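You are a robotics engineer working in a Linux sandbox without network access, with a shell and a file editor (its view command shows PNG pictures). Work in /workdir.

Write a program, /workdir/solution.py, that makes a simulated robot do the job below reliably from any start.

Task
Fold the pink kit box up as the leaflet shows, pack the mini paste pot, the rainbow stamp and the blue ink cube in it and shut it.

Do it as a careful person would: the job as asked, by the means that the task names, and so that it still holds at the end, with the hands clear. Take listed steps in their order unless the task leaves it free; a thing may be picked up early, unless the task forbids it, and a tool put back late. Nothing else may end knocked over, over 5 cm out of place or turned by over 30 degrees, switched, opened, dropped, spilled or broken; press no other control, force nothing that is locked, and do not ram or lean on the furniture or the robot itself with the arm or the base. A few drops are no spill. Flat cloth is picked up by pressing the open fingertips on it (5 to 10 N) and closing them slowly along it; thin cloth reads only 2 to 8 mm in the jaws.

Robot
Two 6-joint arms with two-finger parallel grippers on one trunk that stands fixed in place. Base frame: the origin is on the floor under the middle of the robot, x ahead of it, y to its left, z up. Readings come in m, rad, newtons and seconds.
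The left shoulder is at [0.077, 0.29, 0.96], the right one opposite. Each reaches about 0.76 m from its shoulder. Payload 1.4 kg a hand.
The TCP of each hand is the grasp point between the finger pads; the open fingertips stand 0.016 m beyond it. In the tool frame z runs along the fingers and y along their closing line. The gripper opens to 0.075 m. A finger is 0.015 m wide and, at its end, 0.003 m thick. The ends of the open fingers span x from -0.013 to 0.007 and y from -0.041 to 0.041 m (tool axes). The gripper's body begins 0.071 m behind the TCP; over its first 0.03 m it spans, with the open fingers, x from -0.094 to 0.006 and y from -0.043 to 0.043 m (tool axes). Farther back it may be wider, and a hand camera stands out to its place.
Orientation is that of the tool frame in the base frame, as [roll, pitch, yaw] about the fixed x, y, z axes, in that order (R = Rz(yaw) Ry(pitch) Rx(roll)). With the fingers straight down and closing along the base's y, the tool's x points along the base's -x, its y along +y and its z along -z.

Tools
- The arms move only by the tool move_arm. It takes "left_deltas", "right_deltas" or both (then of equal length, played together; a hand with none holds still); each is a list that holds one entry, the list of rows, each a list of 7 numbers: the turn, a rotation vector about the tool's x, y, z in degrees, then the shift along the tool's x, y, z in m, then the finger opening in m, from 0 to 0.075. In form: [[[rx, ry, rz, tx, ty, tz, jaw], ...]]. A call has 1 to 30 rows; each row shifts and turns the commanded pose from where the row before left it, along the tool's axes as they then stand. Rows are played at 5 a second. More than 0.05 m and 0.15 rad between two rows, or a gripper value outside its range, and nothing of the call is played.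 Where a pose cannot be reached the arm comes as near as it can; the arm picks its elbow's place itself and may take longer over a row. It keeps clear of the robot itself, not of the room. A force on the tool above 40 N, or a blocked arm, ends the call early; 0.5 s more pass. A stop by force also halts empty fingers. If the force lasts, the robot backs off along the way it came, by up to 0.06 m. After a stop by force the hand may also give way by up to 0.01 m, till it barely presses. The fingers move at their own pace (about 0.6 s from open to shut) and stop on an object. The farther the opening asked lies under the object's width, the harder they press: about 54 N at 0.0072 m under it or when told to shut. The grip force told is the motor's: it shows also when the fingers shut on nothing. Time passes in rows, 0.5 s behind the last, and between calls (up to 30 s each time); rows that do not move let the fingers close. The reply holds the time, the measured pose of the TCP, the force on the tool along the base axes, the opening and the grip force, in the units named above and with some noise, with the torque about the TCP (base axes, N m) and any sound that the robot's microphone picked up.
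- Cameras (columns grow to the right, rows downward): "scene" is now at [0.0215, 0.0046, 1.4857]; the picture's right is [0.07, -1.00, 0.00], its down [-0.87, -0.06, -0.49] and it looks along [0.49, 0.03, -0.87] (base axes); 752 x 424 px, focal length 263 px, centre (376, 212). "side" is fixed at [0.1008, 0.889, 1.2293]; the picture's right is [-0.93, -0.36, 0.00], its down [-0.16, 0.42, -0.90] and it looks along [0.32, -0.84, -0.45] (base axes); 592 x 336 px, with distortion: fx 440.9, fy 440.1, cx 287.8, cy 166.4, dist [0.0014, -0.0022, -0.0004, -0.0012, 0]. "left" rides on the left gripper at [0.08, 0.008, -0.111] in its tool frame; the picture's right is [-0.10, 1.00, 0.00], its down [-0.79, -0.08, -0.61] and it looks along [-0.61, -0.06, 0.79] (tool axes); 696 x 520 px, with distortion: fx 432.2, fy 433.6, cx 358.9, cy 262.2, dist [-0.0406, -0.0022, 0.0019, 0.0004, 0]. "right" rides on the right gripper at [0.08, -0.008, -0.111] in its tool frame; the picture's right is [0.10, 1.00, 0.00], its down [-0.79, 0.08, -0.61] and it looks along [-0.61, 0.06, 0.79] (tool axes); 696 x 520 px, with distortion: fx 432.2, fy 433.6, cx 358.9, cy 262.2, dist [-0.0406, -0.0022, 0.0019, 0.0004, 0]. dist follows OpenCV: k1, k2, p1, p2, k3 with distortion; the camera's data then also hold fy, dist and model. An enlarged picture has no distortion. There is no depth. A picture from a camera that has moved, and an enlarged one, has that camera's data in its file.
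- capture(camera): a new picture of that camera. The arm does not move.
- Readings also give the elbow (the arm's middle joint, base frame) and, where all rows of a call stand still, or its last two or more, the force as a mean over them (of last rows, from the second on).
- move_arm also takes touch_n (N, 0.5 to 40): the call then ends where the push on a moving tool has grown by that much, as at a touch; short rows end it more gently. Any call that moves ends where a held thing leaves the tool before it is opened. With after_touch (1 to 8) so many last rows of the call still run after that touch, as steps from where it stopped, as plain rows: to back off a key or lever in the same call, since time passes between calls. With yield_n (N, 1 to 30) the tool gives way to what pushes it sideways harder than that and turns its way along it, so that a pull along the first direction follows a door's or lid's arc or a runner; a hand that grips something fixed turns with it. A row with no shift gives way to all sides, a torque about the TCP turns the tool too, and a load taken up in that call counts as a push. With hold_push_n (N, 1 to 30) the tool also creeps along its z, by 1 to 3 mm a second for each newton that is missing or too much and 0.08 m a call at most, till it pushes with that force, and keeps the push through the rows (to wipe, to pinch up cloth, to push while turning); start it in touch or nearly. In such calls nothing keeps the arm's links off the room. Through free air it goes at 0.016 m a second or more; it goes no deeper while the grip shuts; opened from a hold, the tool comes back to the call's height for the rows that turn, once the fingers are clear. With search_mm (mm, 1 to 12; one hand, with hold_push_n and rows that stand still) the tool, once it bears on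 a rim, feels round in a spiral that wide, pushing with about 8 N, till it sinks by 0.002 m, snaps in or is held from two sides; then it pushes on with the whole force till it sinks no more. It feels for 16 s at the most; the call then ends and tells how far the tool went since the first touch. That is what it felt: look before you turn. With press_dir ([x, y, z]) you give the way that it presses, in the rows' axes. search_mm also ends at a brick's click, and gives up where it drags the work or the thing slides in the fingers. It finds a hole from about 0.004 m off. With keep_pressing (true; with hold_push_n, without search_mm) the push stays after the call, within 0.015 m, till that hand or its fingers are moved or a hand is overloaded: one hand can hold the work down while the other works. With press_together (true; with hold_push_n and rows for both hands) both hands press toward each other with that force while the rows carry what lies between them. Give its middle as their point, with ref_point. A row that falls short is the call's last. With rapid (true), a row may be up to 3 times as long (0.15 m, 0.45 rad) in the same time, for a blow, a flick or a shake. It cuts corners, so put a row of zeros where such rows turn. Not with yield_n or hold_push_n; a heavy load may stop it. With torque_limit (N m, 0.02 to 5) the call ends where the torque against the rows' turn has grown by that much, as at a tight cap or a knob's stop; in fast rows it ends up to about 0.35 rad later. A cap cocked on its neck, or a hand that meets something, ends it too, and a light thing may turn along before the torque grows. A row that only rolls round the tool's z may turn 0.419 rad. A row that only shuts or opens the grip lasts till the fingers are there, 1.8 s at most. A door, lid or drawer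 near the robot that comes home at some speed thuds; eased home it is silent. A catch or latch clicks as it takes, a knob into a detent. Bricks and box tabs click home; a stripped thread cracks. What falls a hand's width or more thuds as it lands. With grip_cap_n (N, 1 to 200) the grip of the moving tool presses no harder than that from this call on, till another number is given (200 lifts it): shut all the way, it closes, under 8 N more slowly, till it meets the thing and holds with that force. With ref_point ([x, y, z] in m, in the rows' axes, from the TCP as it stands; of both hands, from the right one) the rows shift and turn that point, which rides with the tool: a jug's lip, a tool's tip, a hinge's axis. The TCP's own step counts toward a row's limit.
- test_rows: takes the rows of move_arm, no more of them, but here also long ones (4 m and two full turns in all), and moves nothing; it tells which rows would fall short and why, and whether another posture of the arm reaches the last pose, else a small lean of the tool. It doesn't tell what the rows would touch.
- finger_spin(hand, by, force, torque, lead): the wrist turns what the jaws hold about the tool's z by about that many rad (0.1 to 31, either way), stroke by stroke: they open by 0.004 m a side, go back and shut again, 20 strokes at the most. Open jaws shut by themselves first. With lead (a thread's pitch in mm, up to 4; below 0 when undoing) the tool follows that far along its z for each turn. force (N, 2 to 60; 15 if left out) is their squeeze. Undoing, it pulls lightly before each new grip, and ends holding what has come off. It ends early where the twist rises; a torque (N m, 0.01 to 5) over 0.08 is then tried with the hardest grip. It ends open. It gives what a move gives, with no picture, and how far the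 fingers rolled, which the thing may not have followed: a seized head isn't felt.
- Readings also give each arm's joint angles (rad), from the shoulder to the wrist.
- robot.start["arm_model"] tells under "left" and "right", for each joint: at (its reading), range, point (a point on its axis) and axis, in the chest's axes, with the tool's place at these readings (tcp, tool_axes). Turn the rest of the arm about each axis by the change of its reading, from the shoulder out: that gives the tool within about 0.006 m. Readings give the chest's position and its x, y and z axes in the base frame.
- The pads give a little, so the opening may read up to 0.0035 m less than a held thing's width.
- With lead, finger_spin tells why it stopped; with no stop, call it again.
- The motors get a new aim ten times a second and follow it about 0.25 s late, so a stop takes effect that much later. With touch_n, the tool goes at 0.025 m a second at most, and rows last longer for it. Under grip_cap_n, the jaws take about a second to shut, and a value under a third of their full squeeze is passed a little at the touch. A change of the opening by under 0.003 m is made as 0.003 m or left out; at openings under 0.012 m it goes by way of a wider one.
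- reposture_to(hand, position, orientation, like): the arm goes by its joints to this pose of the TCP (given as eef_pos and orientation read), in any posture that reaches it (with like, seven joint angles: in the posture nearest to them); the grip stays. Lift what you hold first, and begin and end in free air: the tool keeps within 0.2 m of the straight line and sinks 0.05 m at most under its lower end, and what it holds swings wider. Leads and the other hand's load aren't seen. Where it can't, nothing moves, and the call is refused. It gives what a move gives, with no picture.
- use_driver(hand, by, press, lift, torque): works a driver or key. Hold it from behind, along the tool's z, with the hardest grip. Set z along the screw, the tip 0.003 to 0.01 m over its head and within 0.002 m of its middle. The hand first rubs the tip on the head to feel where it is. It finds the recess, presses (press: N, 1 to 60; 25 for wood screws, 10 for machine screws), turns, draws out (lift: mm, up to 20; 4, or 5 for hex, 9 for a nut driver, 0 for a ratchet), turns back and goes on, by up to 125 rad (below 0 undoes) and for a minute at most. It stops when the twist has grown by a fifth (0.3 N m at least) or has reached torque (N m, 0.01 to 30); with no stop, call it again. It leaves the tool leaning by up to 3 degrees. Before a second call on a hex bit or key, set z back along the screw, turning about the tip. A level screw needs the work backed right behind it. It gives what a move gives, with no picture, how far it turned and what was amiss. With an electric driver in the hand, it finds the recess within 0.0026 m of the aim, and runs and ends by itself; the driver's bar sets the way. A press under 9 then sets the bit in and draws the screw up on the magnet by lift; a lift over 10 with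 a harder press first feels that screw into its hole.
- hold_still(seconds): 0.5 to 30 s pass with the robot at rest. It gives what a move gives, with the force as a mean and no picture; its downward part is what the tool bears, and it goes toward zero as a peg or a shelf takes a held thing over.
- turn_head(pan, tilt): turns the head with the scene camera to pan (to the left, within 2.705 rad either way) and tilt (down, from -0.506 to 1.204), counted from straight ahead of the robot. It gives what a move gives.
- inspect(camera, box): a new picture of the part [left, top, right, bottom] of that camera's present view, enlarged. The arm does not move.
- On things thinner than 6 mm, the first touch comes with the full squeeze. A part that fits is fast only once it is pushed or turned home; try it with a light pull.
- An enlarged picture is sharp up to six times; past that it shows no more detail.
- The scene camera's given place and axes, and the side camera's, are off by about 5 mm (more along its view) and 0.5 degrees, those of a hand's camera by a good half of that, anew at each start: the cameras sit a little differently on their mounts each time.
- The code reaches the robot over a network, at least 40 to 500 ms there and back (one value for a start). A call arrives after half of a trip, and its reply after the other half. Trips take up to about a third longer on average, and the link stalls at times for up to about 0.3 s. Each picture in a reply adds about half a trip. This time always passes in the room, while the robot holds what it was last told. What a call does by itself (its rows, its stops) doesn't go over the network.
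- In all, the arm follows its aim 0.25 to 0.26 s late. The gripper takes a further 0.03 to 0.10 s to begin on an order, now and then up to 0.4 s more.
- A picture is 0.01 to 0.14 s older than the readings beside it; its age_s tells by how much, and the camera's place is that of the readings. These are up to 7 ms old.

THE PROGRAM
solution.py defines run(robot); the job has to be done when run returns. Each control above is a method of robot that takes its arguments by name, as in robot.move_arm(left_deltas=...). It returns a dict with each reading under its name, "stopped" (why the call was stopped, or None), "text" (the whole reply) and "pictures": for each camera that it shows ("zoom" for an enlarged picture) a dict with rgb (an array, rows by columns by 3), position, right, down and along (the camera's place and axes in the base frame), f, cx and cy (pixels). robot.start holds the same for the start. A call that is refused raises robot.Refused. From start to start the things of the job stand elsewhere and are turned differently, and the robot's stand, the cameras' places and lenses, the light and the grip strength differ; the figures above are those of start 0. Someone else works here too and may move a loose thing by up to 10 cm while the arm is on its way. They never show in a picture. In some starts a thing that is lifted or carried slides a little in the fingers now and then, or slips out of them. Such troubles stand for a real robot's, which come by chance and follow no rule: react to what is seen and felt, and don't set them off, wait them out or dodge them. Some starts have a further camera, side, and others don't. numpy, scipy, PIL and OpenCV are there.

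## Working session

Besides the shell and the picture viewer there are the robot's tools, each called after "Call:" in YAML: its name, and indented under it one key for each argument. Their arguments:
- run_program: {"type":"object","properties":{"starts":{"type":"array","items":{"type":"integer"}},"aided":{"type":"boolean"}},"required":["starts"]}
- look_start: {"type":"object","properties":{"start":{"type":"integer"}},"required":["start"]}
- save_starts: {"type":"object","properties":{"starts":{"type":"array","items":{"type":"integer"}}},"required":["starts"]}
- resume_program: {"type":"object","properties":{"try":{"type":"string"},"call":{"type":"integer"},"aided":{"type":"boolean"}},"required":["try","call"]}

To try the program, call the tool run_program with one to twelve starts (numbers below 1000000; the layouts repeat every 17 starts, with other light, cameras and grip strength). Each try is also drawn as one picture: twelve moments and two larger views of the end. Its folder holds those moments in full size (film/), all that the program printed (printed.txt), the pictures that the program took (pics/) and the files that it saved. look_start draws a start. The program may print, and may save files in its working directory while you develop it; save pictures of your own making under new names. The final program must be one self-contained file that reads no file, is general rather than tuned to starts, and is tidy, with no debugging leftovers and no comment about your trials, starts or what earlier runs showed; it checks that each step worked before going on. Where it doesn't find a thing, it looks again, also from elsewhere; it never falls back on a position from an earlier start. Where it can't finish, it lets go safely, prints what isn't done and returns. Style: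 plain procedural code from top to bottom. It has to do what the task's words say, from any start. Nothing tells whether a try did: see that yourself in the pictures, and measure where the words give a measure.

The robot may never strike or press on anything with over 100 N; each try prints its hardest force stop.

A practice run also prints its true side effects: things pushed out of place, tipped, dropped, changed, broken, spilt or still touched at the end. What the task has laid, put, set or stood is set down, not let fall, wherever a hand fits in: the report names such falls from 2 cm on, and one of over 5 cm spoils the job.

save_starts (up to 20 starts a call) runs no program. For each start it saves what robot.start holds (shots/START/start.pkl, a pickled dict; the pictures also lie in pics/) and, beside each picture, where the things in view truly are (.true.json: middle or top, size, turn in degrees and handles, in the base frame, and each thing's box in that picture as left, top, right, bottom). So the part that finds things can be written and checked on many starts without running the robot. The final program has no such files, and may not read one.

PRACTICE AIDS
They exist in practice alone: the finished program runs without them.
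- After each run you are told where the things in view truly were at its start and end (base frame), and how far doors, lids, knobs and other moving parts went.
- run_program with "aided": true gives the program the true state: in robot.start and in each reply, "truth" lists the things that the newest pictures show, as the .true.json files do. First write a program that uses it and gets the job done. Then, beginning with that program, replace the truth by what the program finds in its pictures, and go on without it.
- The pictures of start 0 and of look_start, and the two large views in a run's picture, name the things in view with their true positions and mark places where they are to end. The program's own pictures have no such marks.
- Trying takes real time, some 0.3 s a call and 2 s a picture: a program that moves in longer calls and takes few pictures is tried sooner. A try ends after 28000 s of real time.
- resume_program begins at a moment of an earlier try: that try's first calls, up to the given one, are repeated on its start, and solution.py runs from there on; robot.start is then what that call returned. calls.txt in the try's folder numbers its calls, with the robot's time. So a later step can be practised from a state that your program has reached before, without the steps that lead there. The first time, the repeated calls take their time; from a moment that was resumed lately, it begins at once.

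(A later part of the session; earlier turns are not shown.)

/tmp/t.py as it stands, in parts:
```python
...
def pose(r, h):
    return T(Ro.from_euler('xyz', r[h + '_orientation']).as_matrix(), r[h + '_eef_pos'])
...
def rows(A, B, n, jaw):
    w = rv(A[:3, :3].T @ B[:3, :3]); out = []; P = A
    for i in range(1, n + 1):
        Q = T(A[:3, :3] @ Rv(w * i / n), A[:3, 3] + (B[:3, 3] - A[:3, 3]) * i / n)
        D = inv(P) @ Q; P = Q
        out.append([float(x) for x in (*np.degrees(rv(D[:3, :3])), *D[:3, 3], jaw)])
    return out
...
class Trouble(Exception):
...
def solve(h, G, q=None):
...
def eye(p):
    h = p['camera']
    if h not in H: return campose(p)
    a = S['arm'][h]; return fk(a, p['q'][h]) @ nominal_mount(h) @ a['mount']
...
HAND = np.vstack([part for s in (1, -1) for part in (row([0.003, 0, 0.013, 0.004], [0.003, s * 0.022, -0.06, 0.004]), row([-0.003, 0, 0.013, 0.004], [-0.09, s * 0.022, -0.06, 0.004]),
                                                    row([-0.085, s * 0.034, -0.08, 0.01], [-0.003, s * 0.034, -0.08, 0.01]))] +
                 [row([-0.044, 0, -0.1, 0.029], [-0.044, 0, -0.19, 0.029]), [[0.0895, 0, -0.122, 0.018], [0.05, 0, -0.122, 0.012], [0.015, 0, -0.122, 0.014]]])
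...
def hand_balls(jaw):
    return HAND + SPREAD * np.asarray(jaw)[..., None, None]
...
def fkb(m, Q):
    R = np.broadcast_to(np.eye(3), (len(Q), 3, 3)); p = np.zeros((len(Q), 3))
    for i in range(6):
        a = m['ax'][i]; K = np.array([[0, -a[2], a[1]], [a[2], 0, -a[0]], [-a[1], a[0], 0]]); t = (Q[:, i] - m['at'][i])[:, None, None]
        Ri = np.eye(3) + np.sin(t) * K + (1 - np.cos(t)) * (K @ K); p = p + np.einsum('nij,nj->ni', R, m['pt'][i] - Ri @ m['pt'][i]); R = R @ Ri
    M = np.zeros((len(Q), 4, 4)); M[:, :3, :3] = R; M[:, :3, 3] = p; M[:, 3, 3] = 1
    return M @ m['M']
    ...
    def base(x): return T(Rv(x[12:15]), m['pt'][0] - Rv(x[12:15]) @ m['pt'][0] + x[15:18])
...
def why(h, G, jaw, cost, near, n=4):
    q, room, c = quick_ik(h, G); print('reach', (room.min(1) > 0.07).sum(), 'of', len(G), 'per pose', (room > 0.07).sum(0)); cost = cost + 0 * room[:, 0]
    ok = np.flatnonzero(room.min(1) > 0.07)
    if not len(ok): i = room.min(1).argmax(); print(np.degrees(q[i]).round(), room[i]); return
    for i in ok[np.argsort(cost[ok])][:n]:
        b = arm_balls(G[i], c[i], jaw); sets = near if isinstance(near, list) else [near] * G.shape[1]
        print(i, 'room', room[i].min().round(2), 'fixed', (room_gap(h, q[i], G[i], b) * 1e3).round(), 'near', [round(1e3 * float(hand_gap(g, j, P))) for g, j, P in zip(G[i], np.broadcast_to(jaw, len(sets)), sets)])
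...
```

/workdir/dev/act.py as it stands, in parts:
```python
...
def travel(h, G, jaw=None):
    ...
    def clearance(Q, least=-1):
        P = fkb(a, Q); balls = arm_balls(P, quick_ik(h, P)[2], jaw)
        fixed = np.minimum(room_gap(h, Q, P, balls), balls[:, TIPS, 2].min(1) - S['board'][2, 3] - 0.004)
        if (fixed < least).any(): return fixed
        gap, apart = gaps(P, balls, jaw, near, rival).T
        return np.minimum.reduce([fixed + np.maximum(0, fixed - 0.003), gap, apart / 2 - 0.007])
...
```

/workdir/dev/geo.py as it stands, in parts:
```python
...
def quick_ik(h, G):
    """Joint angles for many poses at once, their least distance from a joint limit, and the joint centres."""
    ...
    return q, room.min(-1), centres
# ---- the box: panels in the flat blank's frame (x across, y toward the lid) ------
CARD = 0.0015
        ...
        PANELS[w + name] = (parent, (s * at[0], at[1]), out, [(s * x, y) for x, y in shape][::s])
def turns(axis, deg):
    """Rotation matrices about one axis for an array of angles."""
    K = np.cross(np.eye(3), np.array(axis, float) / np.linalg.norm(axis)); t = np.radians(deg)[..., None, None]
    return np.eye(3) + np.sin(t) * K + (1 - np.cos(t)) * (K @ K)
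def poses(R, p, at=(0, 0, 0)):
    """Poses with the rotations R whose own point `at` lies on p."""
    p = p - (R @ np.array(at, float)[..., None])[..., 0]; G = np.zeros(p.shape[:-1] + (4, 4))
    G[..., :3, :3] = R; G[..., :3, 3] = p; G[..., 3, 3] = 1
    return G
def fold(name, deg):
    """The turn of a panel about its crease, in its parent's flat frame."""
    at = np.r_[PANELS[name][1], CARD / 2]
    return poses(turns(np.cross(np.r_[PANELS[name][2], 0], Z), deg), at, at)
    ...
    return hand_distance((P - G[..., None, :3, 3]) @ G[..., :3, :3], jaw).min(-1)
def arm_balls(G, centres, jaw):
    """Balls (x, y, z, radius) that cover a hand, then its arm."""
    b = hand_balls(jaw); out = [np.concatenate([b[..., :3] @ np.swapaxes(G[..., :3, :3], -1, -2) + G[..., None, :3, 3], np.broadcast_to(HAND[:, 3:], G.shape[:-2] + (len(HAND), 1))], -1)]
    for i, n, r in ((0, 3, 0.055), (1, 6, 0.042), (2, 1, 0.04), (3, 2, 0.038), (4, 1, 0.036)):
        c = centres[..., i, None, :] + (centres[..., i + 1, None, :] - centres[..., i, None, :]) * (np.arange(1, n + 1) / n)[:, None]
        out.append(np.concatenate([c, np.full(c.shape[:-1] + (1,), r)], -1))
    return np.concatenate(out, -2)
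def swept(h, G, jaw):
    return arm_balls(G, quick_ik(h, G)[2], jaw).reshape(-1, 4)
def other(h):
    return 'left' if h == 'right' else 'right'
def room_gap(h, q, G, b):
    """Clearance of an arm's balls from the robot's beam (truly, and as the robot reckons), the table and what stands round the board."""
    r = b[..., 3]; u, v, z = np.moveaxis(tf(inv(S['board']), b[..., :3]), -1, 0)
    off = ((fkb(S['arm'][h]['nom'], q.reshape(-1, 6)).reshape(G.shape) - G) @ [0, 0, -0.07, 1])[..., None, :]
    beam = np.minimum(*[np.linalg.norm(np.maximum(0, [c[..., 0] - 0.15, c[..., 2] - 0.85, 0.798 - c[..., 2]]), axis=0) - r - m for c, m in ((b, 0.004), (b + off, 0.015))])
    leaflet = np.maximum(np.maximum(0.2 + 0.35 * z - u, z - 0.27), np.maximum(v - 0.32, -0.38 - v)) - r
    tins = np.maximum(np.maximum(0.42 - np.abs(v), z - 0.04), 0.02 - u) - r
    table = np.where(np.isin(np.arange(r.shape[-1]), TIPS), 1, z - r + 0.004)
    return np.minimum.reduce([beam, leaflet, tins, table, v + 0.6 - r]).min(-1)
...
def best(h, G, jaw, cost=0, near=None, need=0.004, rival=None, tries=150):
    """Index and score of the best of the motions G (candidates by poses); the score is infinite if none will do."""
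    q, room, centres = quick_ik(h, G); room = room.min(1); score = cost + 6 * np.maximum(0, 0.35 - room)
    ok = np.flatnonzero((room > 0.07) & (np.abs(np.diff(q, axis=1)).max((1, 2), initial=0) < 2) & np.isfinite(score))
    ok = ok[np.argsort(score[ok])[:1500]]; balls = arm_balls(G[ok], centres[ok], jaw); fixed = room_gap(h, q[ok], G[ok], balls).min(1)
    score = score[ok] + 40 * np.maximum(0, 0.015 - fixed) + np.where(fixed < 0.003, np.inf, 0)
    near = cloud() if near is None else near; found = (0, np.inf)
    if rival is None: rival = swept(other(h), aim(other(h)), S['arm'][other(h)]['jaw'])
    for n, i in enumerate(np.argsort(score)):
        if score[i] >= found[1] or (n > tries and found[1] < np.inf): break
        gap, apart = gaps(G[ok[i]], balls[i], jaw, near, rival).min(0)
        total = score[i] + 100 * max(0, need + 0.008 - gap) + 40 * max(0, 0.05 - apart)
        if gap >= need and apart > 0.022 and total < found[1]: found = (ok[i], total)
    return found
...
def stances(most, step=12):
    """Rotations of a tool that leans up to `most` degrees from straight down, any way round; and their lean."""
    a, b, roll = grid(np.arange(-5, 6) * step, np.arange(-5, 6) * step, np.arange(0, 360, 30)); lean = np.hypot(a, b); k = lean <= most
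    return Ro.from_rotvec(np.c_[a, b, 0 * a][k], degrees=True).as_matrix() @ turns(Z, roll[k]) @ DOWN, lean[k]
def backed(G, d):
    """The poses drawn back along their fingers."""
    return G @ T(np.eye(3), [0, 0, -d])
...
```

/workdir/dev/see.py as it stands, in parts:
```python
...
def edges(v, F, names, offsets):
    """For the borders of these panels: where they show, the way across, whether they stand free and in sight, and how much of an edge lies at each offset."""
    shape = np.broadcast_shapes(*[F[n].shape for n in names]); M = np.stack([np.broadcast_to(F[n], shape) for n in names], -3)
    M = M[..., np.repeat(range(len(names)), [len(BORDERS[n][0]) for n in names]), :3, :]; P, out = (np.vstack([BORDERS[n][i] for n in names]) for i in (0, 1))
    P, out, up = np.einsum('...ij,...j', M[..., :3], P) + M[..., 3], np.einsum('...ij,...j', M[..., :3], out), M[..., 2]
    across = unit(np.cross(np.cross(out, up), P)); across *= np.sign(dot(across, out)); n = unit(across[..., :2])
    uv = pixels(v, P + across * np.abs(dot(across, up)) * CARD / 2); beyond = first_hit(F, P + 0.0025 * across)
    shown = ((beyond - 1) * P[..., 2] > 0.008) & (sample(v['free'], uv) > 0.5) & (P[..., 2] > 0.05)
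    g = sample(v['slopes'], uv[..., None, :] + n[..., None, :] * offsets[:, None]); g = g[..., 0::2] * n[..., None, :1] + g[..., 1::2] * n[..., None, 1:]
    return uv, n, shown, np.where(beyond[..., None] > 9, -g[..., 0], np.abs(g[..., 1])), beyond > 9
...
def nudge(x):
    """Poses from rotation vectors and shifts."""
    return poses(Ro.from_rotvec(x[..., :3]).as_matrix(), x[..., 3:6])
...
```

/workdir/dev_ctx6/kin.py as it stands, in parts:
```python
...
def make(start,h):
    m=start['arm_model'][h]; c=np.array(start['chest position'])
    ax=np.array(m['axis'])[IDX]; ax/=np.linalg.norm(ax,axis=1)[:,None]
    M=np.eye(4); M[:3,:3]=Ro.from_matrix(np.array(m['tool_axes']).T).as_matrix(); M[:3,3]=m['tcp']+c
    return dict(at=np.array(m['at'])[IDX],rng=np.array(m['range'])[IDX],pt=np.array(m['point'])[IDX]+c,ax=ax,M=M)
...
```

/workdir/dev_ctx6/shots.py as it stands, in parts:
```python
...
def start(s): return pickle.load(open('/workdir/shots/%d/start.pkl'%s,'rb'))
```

```bash
cd /workdir && cp -r dev dev_ctx7 && cat > dev/core.py <<'E'
import numpy as np, cv2
from scipy.optimize import least_squares
from scipy.spatial.distance import cdist
from scipy.spatial.transform import Rotation
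H = ('left', 'right')
S = {}
X, Y, Z = np.eye(3)
DOWN = np.diag([-1., 1, -1])
class Trouble(Exception):
    """A step did not go as it should."""
# ---- poses (all of these take one or many) ---------------------------------------------
inv = np.linalg.inv
def unit(v):
    return v / np.maximum(1e-9, np.linalg.norm(v, axis=-1, keepdims=True))
def dot(a, b):
    return (a * b).sum(-1, keepdims=True)
def grid(*axes):
    return [a.ravel() for a in np.meshgrid(*[np.array(a, float) for a in axes])]
def turns(axis, deg):
    """Rotation matrices about one axis."""
    K = np.cross(np.eye(3), unit(np.array(axis, float))); t = np.radians(deg)[..., None, None]
    return np.eye(3) + np.sin(t) * K + (1 - np.cos(t)) * (K @ K)
def poses(R, p, at=(0, 0, 0)):
    """Poses with the rotations R whose own point `at` lies on p."""
    p = p - (R @ np.array(at, float)[..., None])[..., 0]; G = np.zeros(p.shape[:-1] + (4, 4))
    G[..., :3, :3] = R; G[..., :3, 3] = p; G[..., 3, 3] = 1
    return G
def tf(M, P):
    """Points under a pose."""
    P = np.asarray(P, float)
    return M[..., :3, :3] @ P + M[..., :3, 3] if P.ndim == 1 else P @ np.swapaxes(M[..., :3, :3], -1, -2) + M[..., None, :3, 3]
def rv(M):
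    return Rotation.from_matrix(M[..., :3, :3]).as_rotvec()
def Rv(v):
    return Rotation.from_rotvec(v).as_matrix()
def nudge(x):
    """Poses from rotation vectors and shifts."""
    return poses(Rv(x[..., :3]), x[..., 3:6])
def moved(G, d):
    return poses(G[..., :3, :3], G[..., :3, 3] + d)
def backed(G, d):
    """Poses of a tool drawn back along its fingers."""
    return moved(G, -d * G[..., :3, 2])
def between(A, B, t, at=(0, 0, 0)):
    return poses(A[:3, :3] @ Rv(rv(inv(A) @ B) * t), tf(A, at) * (1 - t) + tf(B, at) * t, at)
def apart(A, B, at=(0, 0, 0)):
    """How far two poses differ: metres and degrees."""
    return np.linalg.norm(tf(A, at) - tf(B, at)), np.degrees(np.linalg.norm(rv(inv(A) @ B)))
# ---- the arms' kinematics ------------------------------------------------------------------
JOINTS = [0, 1, 3, 4, 5, 6]
TIP = np.array([0.001, 0, 0.016])
WRIST = np.array([-0.044, 0, -0.166])
def make_arm(start, h):
    m = start['arm_model'][h]; chest = np.array(start['chest position'])
    a = dict(at=np.array(m['at'])[JOINTS], range=np.array(m['range'])[JOINTS], point=np.array(m['point'])[JOINTS] + chest, axis=unit(np.array(m['axis'])[JOINTS]),
             tool=poses(Rv(rv(np.array(m['tool_axes']).T)), m['tcp'] + chest), screw=np.zeros((6, 4, 4)), error=np.zeros(18))
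    a['screw'][:, :3, :3] = np.cross(np.eye(3), a['axis'][:, None]); a['screw'][:, :3, 3] = np.cross(a['point'], a['axis'])
    angles, _, axes = arm_angles(a, a['tool']); a['sign'] = np.sign(dot(axes, a['axis'])[:, 0]); a['zero'] = a['at'] - a['sign'] * angles
    a['safe'] = a['range'] + np.outer([0, 0, 0, 0, 1, 0], [0.15, -0.15]); a['safe'][2, 0] = a['zero'][2] + 0.3
    return a
def chain(a, q):
    """The tool's pose for the joint angles q, a point on each joint's axis, and the axes."""
    t = (np.asarray(q) - a['at'])[..., None, None]; M = np.eye(4) + np.sin(t) * a['screw'] + (1 - np.cos(t)) * (a['screw'] @ a['screw'])
    for i in range(1, 6): M[..., i, :, :] = M[..., i - 1, :, :] @ M[..., i, :, :]
    return M[..., 5, :, :] @ a['tool'], np.einsum('...ij,...j', M[..., :3, :3], a['point']) + M[..., :3, 3], np.einsum('...ij,...j', M[..., :3, :3], a['axis'])
def fk(a, q):
    return chain(a, q)[0]
def ik(a, G, q):
    """Joint angles near q that put the tool at G."""
    for _ in range(30):
        M, P, A = chain(a, q); e = np.r_[G[:3, 3] - M[:3, 3], 0.2 * rv(G @ inv(M))]
        if np.linalg.norm(e) < 2e-5: break
        J = np.c_[np.cross(A, M[:3, 3] - P), 0.2 * A].T; d = np.linalg.solve(J.T @ J + 1e-5 * np.eye(6), J.T @ e)
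        q = q + d * min(1, 0.5 / np.abs(d).max())
    return q
def arm_angles(a, G):
    """Plain geometric angles that put the tool at the poses G, the arm's joint centres, and its axes."""
    W = tf(G, WRIST); x, z = G[..., :3, 0], G[..., :3, 2]; base = a['point'][0]
    psi = np.arctan2(W[..., 1] - base[1], W[..., 0] - base[0]); u = np.stack([np.cos(psi), np.sin(psi), 0 * psi], -1); n = np.cross(Z, u)
    pitch = np.arctan2((z * u).sum(-1), z[..., 2]) % (2 * np.pi) - np.pi / 2
    e = np.cos(pitch)[..., None] * u - np.sin(pitch)[..., None] * Z; across = np.cross(e, n)
    shoulder = np.r_[base[:2], a['point'][1][2]] + 0.02 * u; J4 = W - 0.0742 * e; d = J4 - shoulder
    L1, L2 = np.linalg.norm(np.diff(a['point'][1:4], axis=0), axis=1); D = np.linalg.norm(d, axis=-1); dip = np.arctan2(-d[..., 2], (d * u).sum(-1))
    upper = dip - np.arccos(np.clip((L1 ** 2 + D ** 2 - L2 ** 2) / (2 * L1 * D), -1, 1)); lower = dip + np.arccos(np.clip((L2 ** 2 + D ** 2 - L1 ** 2) / (2 * L2 * D), -1, 1))
    elbow = shoulder + L1 * (np.cos(upper)[..., None] * u - np.sin(upper)[..., None] * Z)
    angles = np.stack([psi, upper, lower - upper, pitch - lower, np.arcsin(np.clip((z * n).sum(-1), -1, 1)), np.arctan2((x * np.cross(z, across)).sum(-1), (x * across).sum(-1))], -1)
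    return angles, np.stack([shoulder, elbow, J4, J4 + 0.05 * across, W + 0.05 * across, W], -2), np.stack([Z + 0 * u, n, n, n, across, z], -2)
def misread(a, q, error=None):
    """How far the joints truly stand from the readings q: by an offset each, and as if the arm's foot were a little displaced."""
    error = a['error'] if error is None else error; _, P, A = chain(a, q)
    J = np.swapaxes(np.concatenate([A, np.cross(A, a['point'][0] - P)], -1), -1, -2)
    d = np.linalg.solve(J + 1e-9 * np.eye(6), np.broadcast_to(error[6:12, None], J.shape[:-1] + (1,)))[..., 0]
    return error[:6] + d * 0.15 / np.maximum(0.15, np.abs(d).max(-1, keepdims=True))
def as_read(a, q, rounds=6):
    """The readings at which the joints truly stand at q."""
    read = q - a['error'][:6]
    for _ in range(rounds): read = q - misread(a, read)
    return read
def margin(a, q, limits='range'):
    """How far the joints stay from their limits, both truly and by their readings."""
    inside = lambda q: np.minimum(q - a[limits][:, 0], a[limits][:, 1] - q).min(-1); room = np.array(inside(q)); k = room > 0
    room[k] = np.minimum(room[k], inside(as_read(a, q[k], 1)))
    return room
def postures(h, G):
    """Joint angles for poses of a hand."""
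    a = S['arm'][h]; middle = a['range'].mean(1)
    return (a['sign'] * arm_angles(a, G)[0] + a['zero'] - middle + np.pi) % (2 * np.pi) - np.pi + middle
def room(h, G):
    return margin(S['arm'][h], postures(h, G), 'safe')
def other(h):
    return 'left' if h == 'right' else 'right'
E
cat > dev/ctl.py <<'E'
# ---- driving the soft arms ---------------------------------------------------------------
BAND = np.radians([0.28, 1.0, 0.75, 0.6, 0.5, 0.45])  # how far friction keeps each joint from its command
PLAY = np.radians([0.11, 0.06, 0.03, 0.04, 0.06, 0.03])
FLEX = np.radians([0, 0.045, 0.03, 0.25, 0.4, 0])
STIFF = np.array([75, 75, 75, 11, 10, 8.])
def sag(a, q):
    """How far the links hang from their motors under their own weight."""
    M, P, A = chain(a, q); middles = np.array([*(P[1:4] + P[2:5]) / 2, P[5], tf(M, [-0.04, 0, -0.09])]); weights = np.array([14.4, 9.6, 4.6, 3.9, 6.9])
    torque = np.array([0] + [np.cross(weights[j - 1:] @ (middles[j - 1:] - P[j]), -Z) @ A[j] for j in range(1, 6)])
    return FLEX * torque + np.radians([0, 0, 0, 0.1, 0.07, 0.1]) * np.tanh(torque / 0.08)
def setup(robot):
    S.update(robot=robot, arm={h: make_arm(robot.start, h) for h in H}, held={}, things={}, heard='')
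    take(robot.start, H)
    for h, a in S['arm'].items(): a.update(up=BAND + PLAY, down=-BAND - PLAY, jaw=min(0.075, robot.start[h + '_finger_gap']))
def take(reply, stopped=()):
    """Take in a reply's readings; the hands that were stopped are now told to stay where they are."""
    S['r'] = reply
    for h, a in S['arm'].items():
        G = poses(Rotation.from_euler('xyz', reply[h + '_orientation']).as_matrix(), np.array(reply[h + '_eef_pos']))
        a['read'] = ik(a, G, np.array(reply[h + '_joint angles'])[JOINTS])
        if h in stopped: a['sent'] = a['read']
        q = a['read'] + misread(a, a['read']); a['cmd'] = a['sent'] + misread(a, a['sent']); a['sag'] = sag(a, q)
        a['give'] = a['sag'] - PLAY * np.clip(2 * (a['cmd'] - q) / BAND, -1, 1); a['q'] = q + a['give']
        if h in stopped: a.update(aim=a['q'], push=np.zeros(3))
def call(control, **arguments):
    """Use one of the robot's controls, and note the sounds in its reply."""
    try: reply = getattr(S['robot'], control)(**arguments)
    except S['robot'].Refused as refusal: raise Trouble(refusal)
    S['heard'] += ' '.join(line for line in reply['text'].split('\n') if 'heard' in line); logcall(control, reply)
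    return reply
def dwell(seconds):
    take(call('hold_still', seconds=seconds))
def here(h):
    return fk(S['arm'][h], S['arm'][h]['q'])
def aim(h):
    return fk(S['arm'][h], S['arm'][h]['aim'])
def miss(h):
    return tf(here(h), TIP) - tf(aim(h), TIP)
def lag(a):
    return a['cmd'] + a['sag'] - a['q']
def gap(h):
    return S['r'][h + '_finger_gap']
def play(rows, **options):
    """Play rows of six joint readings and an opening for each hand."""
    while len(next(iter(rows.values()))):
        deltas = {}
        for h, r in rows.items():
            a = S['arm'][h]; G = fk(a, np.vstack([a['sent'], r[:30, :6]])); D = inv(G[:-1]) @ G[1:]
            deltas[h + '_deltas'] = [np.c_[np.degrees(rv(D)), D[:, :3, 3], np.clip(r[:30, 6], 0, 0.075)].tolist()]
        reply = call('move_arm', **deltas, **options); why = str(reply['stopped'] or ''); short = [line for line in reply['text'].split('\n') if 'out of reach' in line]
        for h, r in rows.items(): S['arm'][h].update(sent=r[:30][-1, :6], jaw=r[:30][-1, 6])
        if 'left the tool' in why:
            for h in rows: S['arm'][h]['sent'] = ik(S['arm'][h], poses(Rotation.from_euler('xyz', reply[h + '_orientation']).as_matrix(), np.array(reply[h + '_eef_pos'])), S['arm'][h]['read'])
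            take(reply); rows = {h: r[int(why.split('row ')[1].split()[0]) - 1:] for h, r in rows.items()}
        elif why or short: take(reply, rows); raise Trouble(why + ' '.join(short))
        else: take(reply); rows = {h: r[30:] for h, r in rows.items()}
def send(commands, **options):
    """Send lists of (joint command, opening) to the hands, cut into rows that are short enough."""
    n = max(len(c) for c in commands.values()); rows = {}; cuts = np.ones(n, int)
    for h, c in commands.items():
        a = S['arm'][h]; c = c + c[-1:] * (n - len(c)); read = np.clip(as_read(a, np.array([q for q, _ in c])), a['range'][:, 0] + 0.004, a['range'][:, 1] - 0.004)
        rows[h] = np.vstack([a['sent'], read]); G = fk(a, rows[h]); D = inv(G[:-1]) @ G[1:]
        cuts = np.maximum(cuts, np.maximum(np.linalg.norm(D[:, :3, 3], axis=1) / 0.045, np.linalg.norm(rv(D), axis=1) / 0.135).astype(int) + 1)
    for h, r in rows.items():
        jaws = [jaw for _, jaw in commands[h]]
        rows[h] = np.array([np.r_[r[k] + (r[k + 1] - r[k]) * (i + 1) / cuts[k], jaws[min(k, len(jaws) - 1)]] for k in range(n) for i in range(cuts[k])])
    play(rows, **options)
def grip(h, opening, newton=None):
    send({h: [(S['arm'][h]['cmd'], opening)]}, **({} if newton is None else {'grip_cap_n': newton}))
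def tip_jacobian(a, q):
    M, P, A = chain(a, q)
    return np.cross(A, tf(M, TIP) - P).T
def lead(a, path, push):
    """Joint commands for a joint path, led by the lag from friction and by the push to be exerted (one for the end, or one for each point)."""
    middle, half = (a['up'] + a['down']) / 2, (a['up'] - a['down']) / 2; push = np.array(push, float); out = []
    drag, last = (a['drag'], a['aim']) if a['push'].any() else (np.clip((lag(a) - middle) / half, -1, 1), a['q'])
    if push.ndim == 1: push = [a['push'] + (push - a['push']) * min(1, (k + 1) / min(3, len(path))) for k in range(len(path))]
    for q, force in zip(path, push):
        drag = np.clip(drag + (q - last) / (0.12 * half), -1, 1); last = q
        out.append(q - sag(a, q) + middle + drag * half + force @ tip_jacobian(a, q) / STIFF)
    a.update(push=np.array(force), drag=drag, aim=path[-1])
    return out
def run_joints(paths, jaws={}, push={}):
    send({h: list(zip(lead(S['arm'][h], p, push.get(h, [0, 0, 0])), np.broadcast_to(jaws.get(h, S['arm'][h]['jaw']), len(p)))) for h, p in paths.items()})
def swing(h, stops, jaw):
    """Go through free air by way of these joint angles, and learn from it how far each joint lags."""
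    a = S['arm'][h]; path = joint_path([a['aim']] + list(stops)); run_joints({h: list(path)}, {h: jaw})
    d = path[-1] - path[max(0, len(path) - 3)]; e = np.clip(lag(a), -2.5 * BAND, 2.5 * BAND)
    a['up'] = a['up'] + 0.25 * (e - a['up']) * (d > BAND); a['down'] = a['down'] + 0.25 * (e - a['down']) * (d < -BAND)
    short = np.maximum(0, BAND - (a['up'] - a['down'])) / 2; a['up'] = a['up'] + short; a['down'] = a['down'] - short
def joint_path(stops, step=0.08):
    return np.vstack([np.vstack([np.linspace(a, b, int(np.abs(b - a).max() / step) + 2)[1:], b]) for a, b in zip(stops[:-1], stops[1:])])[:-1]
def line(step=0.01, turn=5, jaws={}, push={}, **ways):
    """Straight moves of the fingertips through poses; both hands keep in step from pose to pose."""
    ways = {h: [aim(h)] + (w if isinstance(w, list) else [w]) for h, w in ways.items()}
    n = max(len(w) for w in ways.values()); ways = {h: w + w[-1:] * (n - len(w)) for h, w in ways.items()}
    cuts = [max(1, *[int(np.ceil(max(np.array(apart(w[k - 1], w[k], TIP)) / [step, turn]) - 1e-6)) for w in ways.values()]) for k in range(1, n)]; paths = {}
    for h, w in ways.items():
        a = S['arm'][h]; G = np.array([between(w[k], w[k + 1], i / cut, TIP) for k, cut in enumerate(cuts) for i in range(1, cut + 1)]); path = [a['aim']]
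        for g in G: path.append(ik(a, g, path[-1]))
        paths[h] = np.array(path[1:])
        if np.abs(fk(a, paths[h]) - G).max() > 0.003 or margin(a, paths[h]).min() < min(0, margin(a, a['aim']) - 0.005): raise Trouble('the %s hand cannot reach so far' % h)
    run_joints(paths, jaws, push)
FEW_JOINTS = [[0], [1], [2], [3], [4], [0, 1], [0, 2], [0, 3], [1, 4], [2, 4], [3, 4], [1, 2], [1, 3], [2, 3], [0, 1, 2], [0, 1, 3], [0, 2, 3], [1, 2, 4], [1, 3, 4], [2, 3, 4]]
def settle(h, within=0.0008):
    """Bring the fingertip onto its aim, moving as few joints as will do."""
    a = S['arm'][h]
    for _ in range(6):
        if np.linalg.norm(miss(h)) < within: break
        J = tip_jacobian(a, a['q']); e = a['aim'] - a['q']; tries = []
        for k in FEW_JOINTS:
            d = np.zeros(6); d[k] = np.linalg.solve(J[:, k].T @ J[:, k] + 0.0009 * np.eye(len(k)), 0.0009 * e[k] - miss(h) @ J[:, k])
            tries.append((np.sum((J @ d + miss(h)) ** 2) + 0.0009 * np.sum((d - e) ** 2) + np.sum((0.14 * BAND[k] * J[:, k]) ** 2), d))
        d = min(tries, key=lambda t: t[0])[1]; now = lag(a)
        send({h: [(a['q'] - a['sag'] + d + np.select([d > 0, d < 0], [np.maximum(now, 0.9 * a['up']), np.minimum(now, 0.9 * a['down'])], 0.6 * now), a['jaw'])]})
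E
python3 - <<'P'
import re
s=open('/workdir/dev/geo.py').read()
s=s[s.index('# ---- the box: panels'):]
a=s.index('def turns'); b=s.index('def fold(')
s=s[:a]+s[b:]
s=s[:s.index('def backed')]
s=re.sub(r"def grid\(.*?\n.*?\n","",s); s=re.sub(r"def other\(.*?\n.*?\n","",s)
s=s.replace("def arm_balls(G, centres, jaw):",'''HAND = np.vstack([np.linspace(a, b, 5) for s in (1, -1) for a, b in (([0.003, 0, 0.013, 0.004], [0.003, s * 0.022, -0.06, 0.004]), ([-0.003, 0, 0.013, 0.004], [-0.09, s * 0.022, -0.06, 0.004]),
                                                                     ([-0.085, s * 0.034, -0.08, 0.01], [-0.003, s * 0.034, -0.08, 0.01]))] +
                 [np.linspace([-0.044, 0, -0.1, 0.029], [-0.044, 0, -0.19, 0.029], 5), [[0.0895, 0, -0.122, 0.018], [0.05, 0, -0.122, 0.012], [0.015, 0, -0.122, 0.014]]])
SPREAD = np.outer(np.repeat([0.5, 0, -0.5, 0], [10, 5, 10, 13]), [0, 1, 0, 0])
TIPS = [0, 5, 15, 20]
def arm_balls(h, G, jaw):''').replace("    b = hand_balls(jaw); out =","    b = HAND + SPREAD * np.asarray(jaw)[..., None, None]; centres = arm_angles(S['arm'][h], G)[1]; out =")
s=s.replace("arm_balls(G, quick_ik(h, G)[2], jaw).reshape","arm_balls(h, G, jaw).reshape")
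s=s.replace("def room_gap(h, q, G, b):","def room_gap(h, G, b):").replace("((fkb(S['arm'][h]['nom'], q.reshape(-1, 6)).reshape(G.shape) - G)","((fk(S['arm'][h], as_read(S['arm'][h], postures(h, G), 1)) - G)")
s=s.replace("q, room, centres = quick_ik(h, G); room = room.min(1); score = cost + 6 * np.maximum(0, 0.35 - room)","q = postures(h, G); free = margin(S['arm'][h], q, 'safe').min(1); score = cost + 6 * np.maximum(0, 0.35 - free)").replace("((room > 0.07)","((free > 0.07)")
s=s.replace("balls = arm_balls(G[ok], centres[ok], jaw); fixed = room_gap(h, q[ok], G[ok], balls)","balls = arm_balls(h, G[ok], jaw); fixed = room_gap(h, G[ok], balls)")
s=s.replace("gap, apart = gaps","clear, away = gaps").replace("0.008 - gap) + 40 * max(0, 0.05 - apart)","0.008 - clear) + 40 * max(0, 0.05 - away)").replace("gap >= need and apart >","clear >= need and away >")
s=s.replace("Ro.from_rotvec(np.c_[a, b, 0 * a][k], degrees=True).as_matrix()","Rv(np.radians(np.c_[a, b, 0 * a][k]))")
open('/workdir/dev/geo.py','w').write(s)
P
grep -n "quick_ik\|fkb\|\bT(\|rot(\|\bRo\b\|\['pt'\]\|squeeze(\|grip(\|settle(\|_finger_gap\|between(\|apart\b\|\bgap\b\|\broom\b" dev/act.py dev/job?.py dev/see.py | cut -c1-60 | wc -l
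```

```text
55
```

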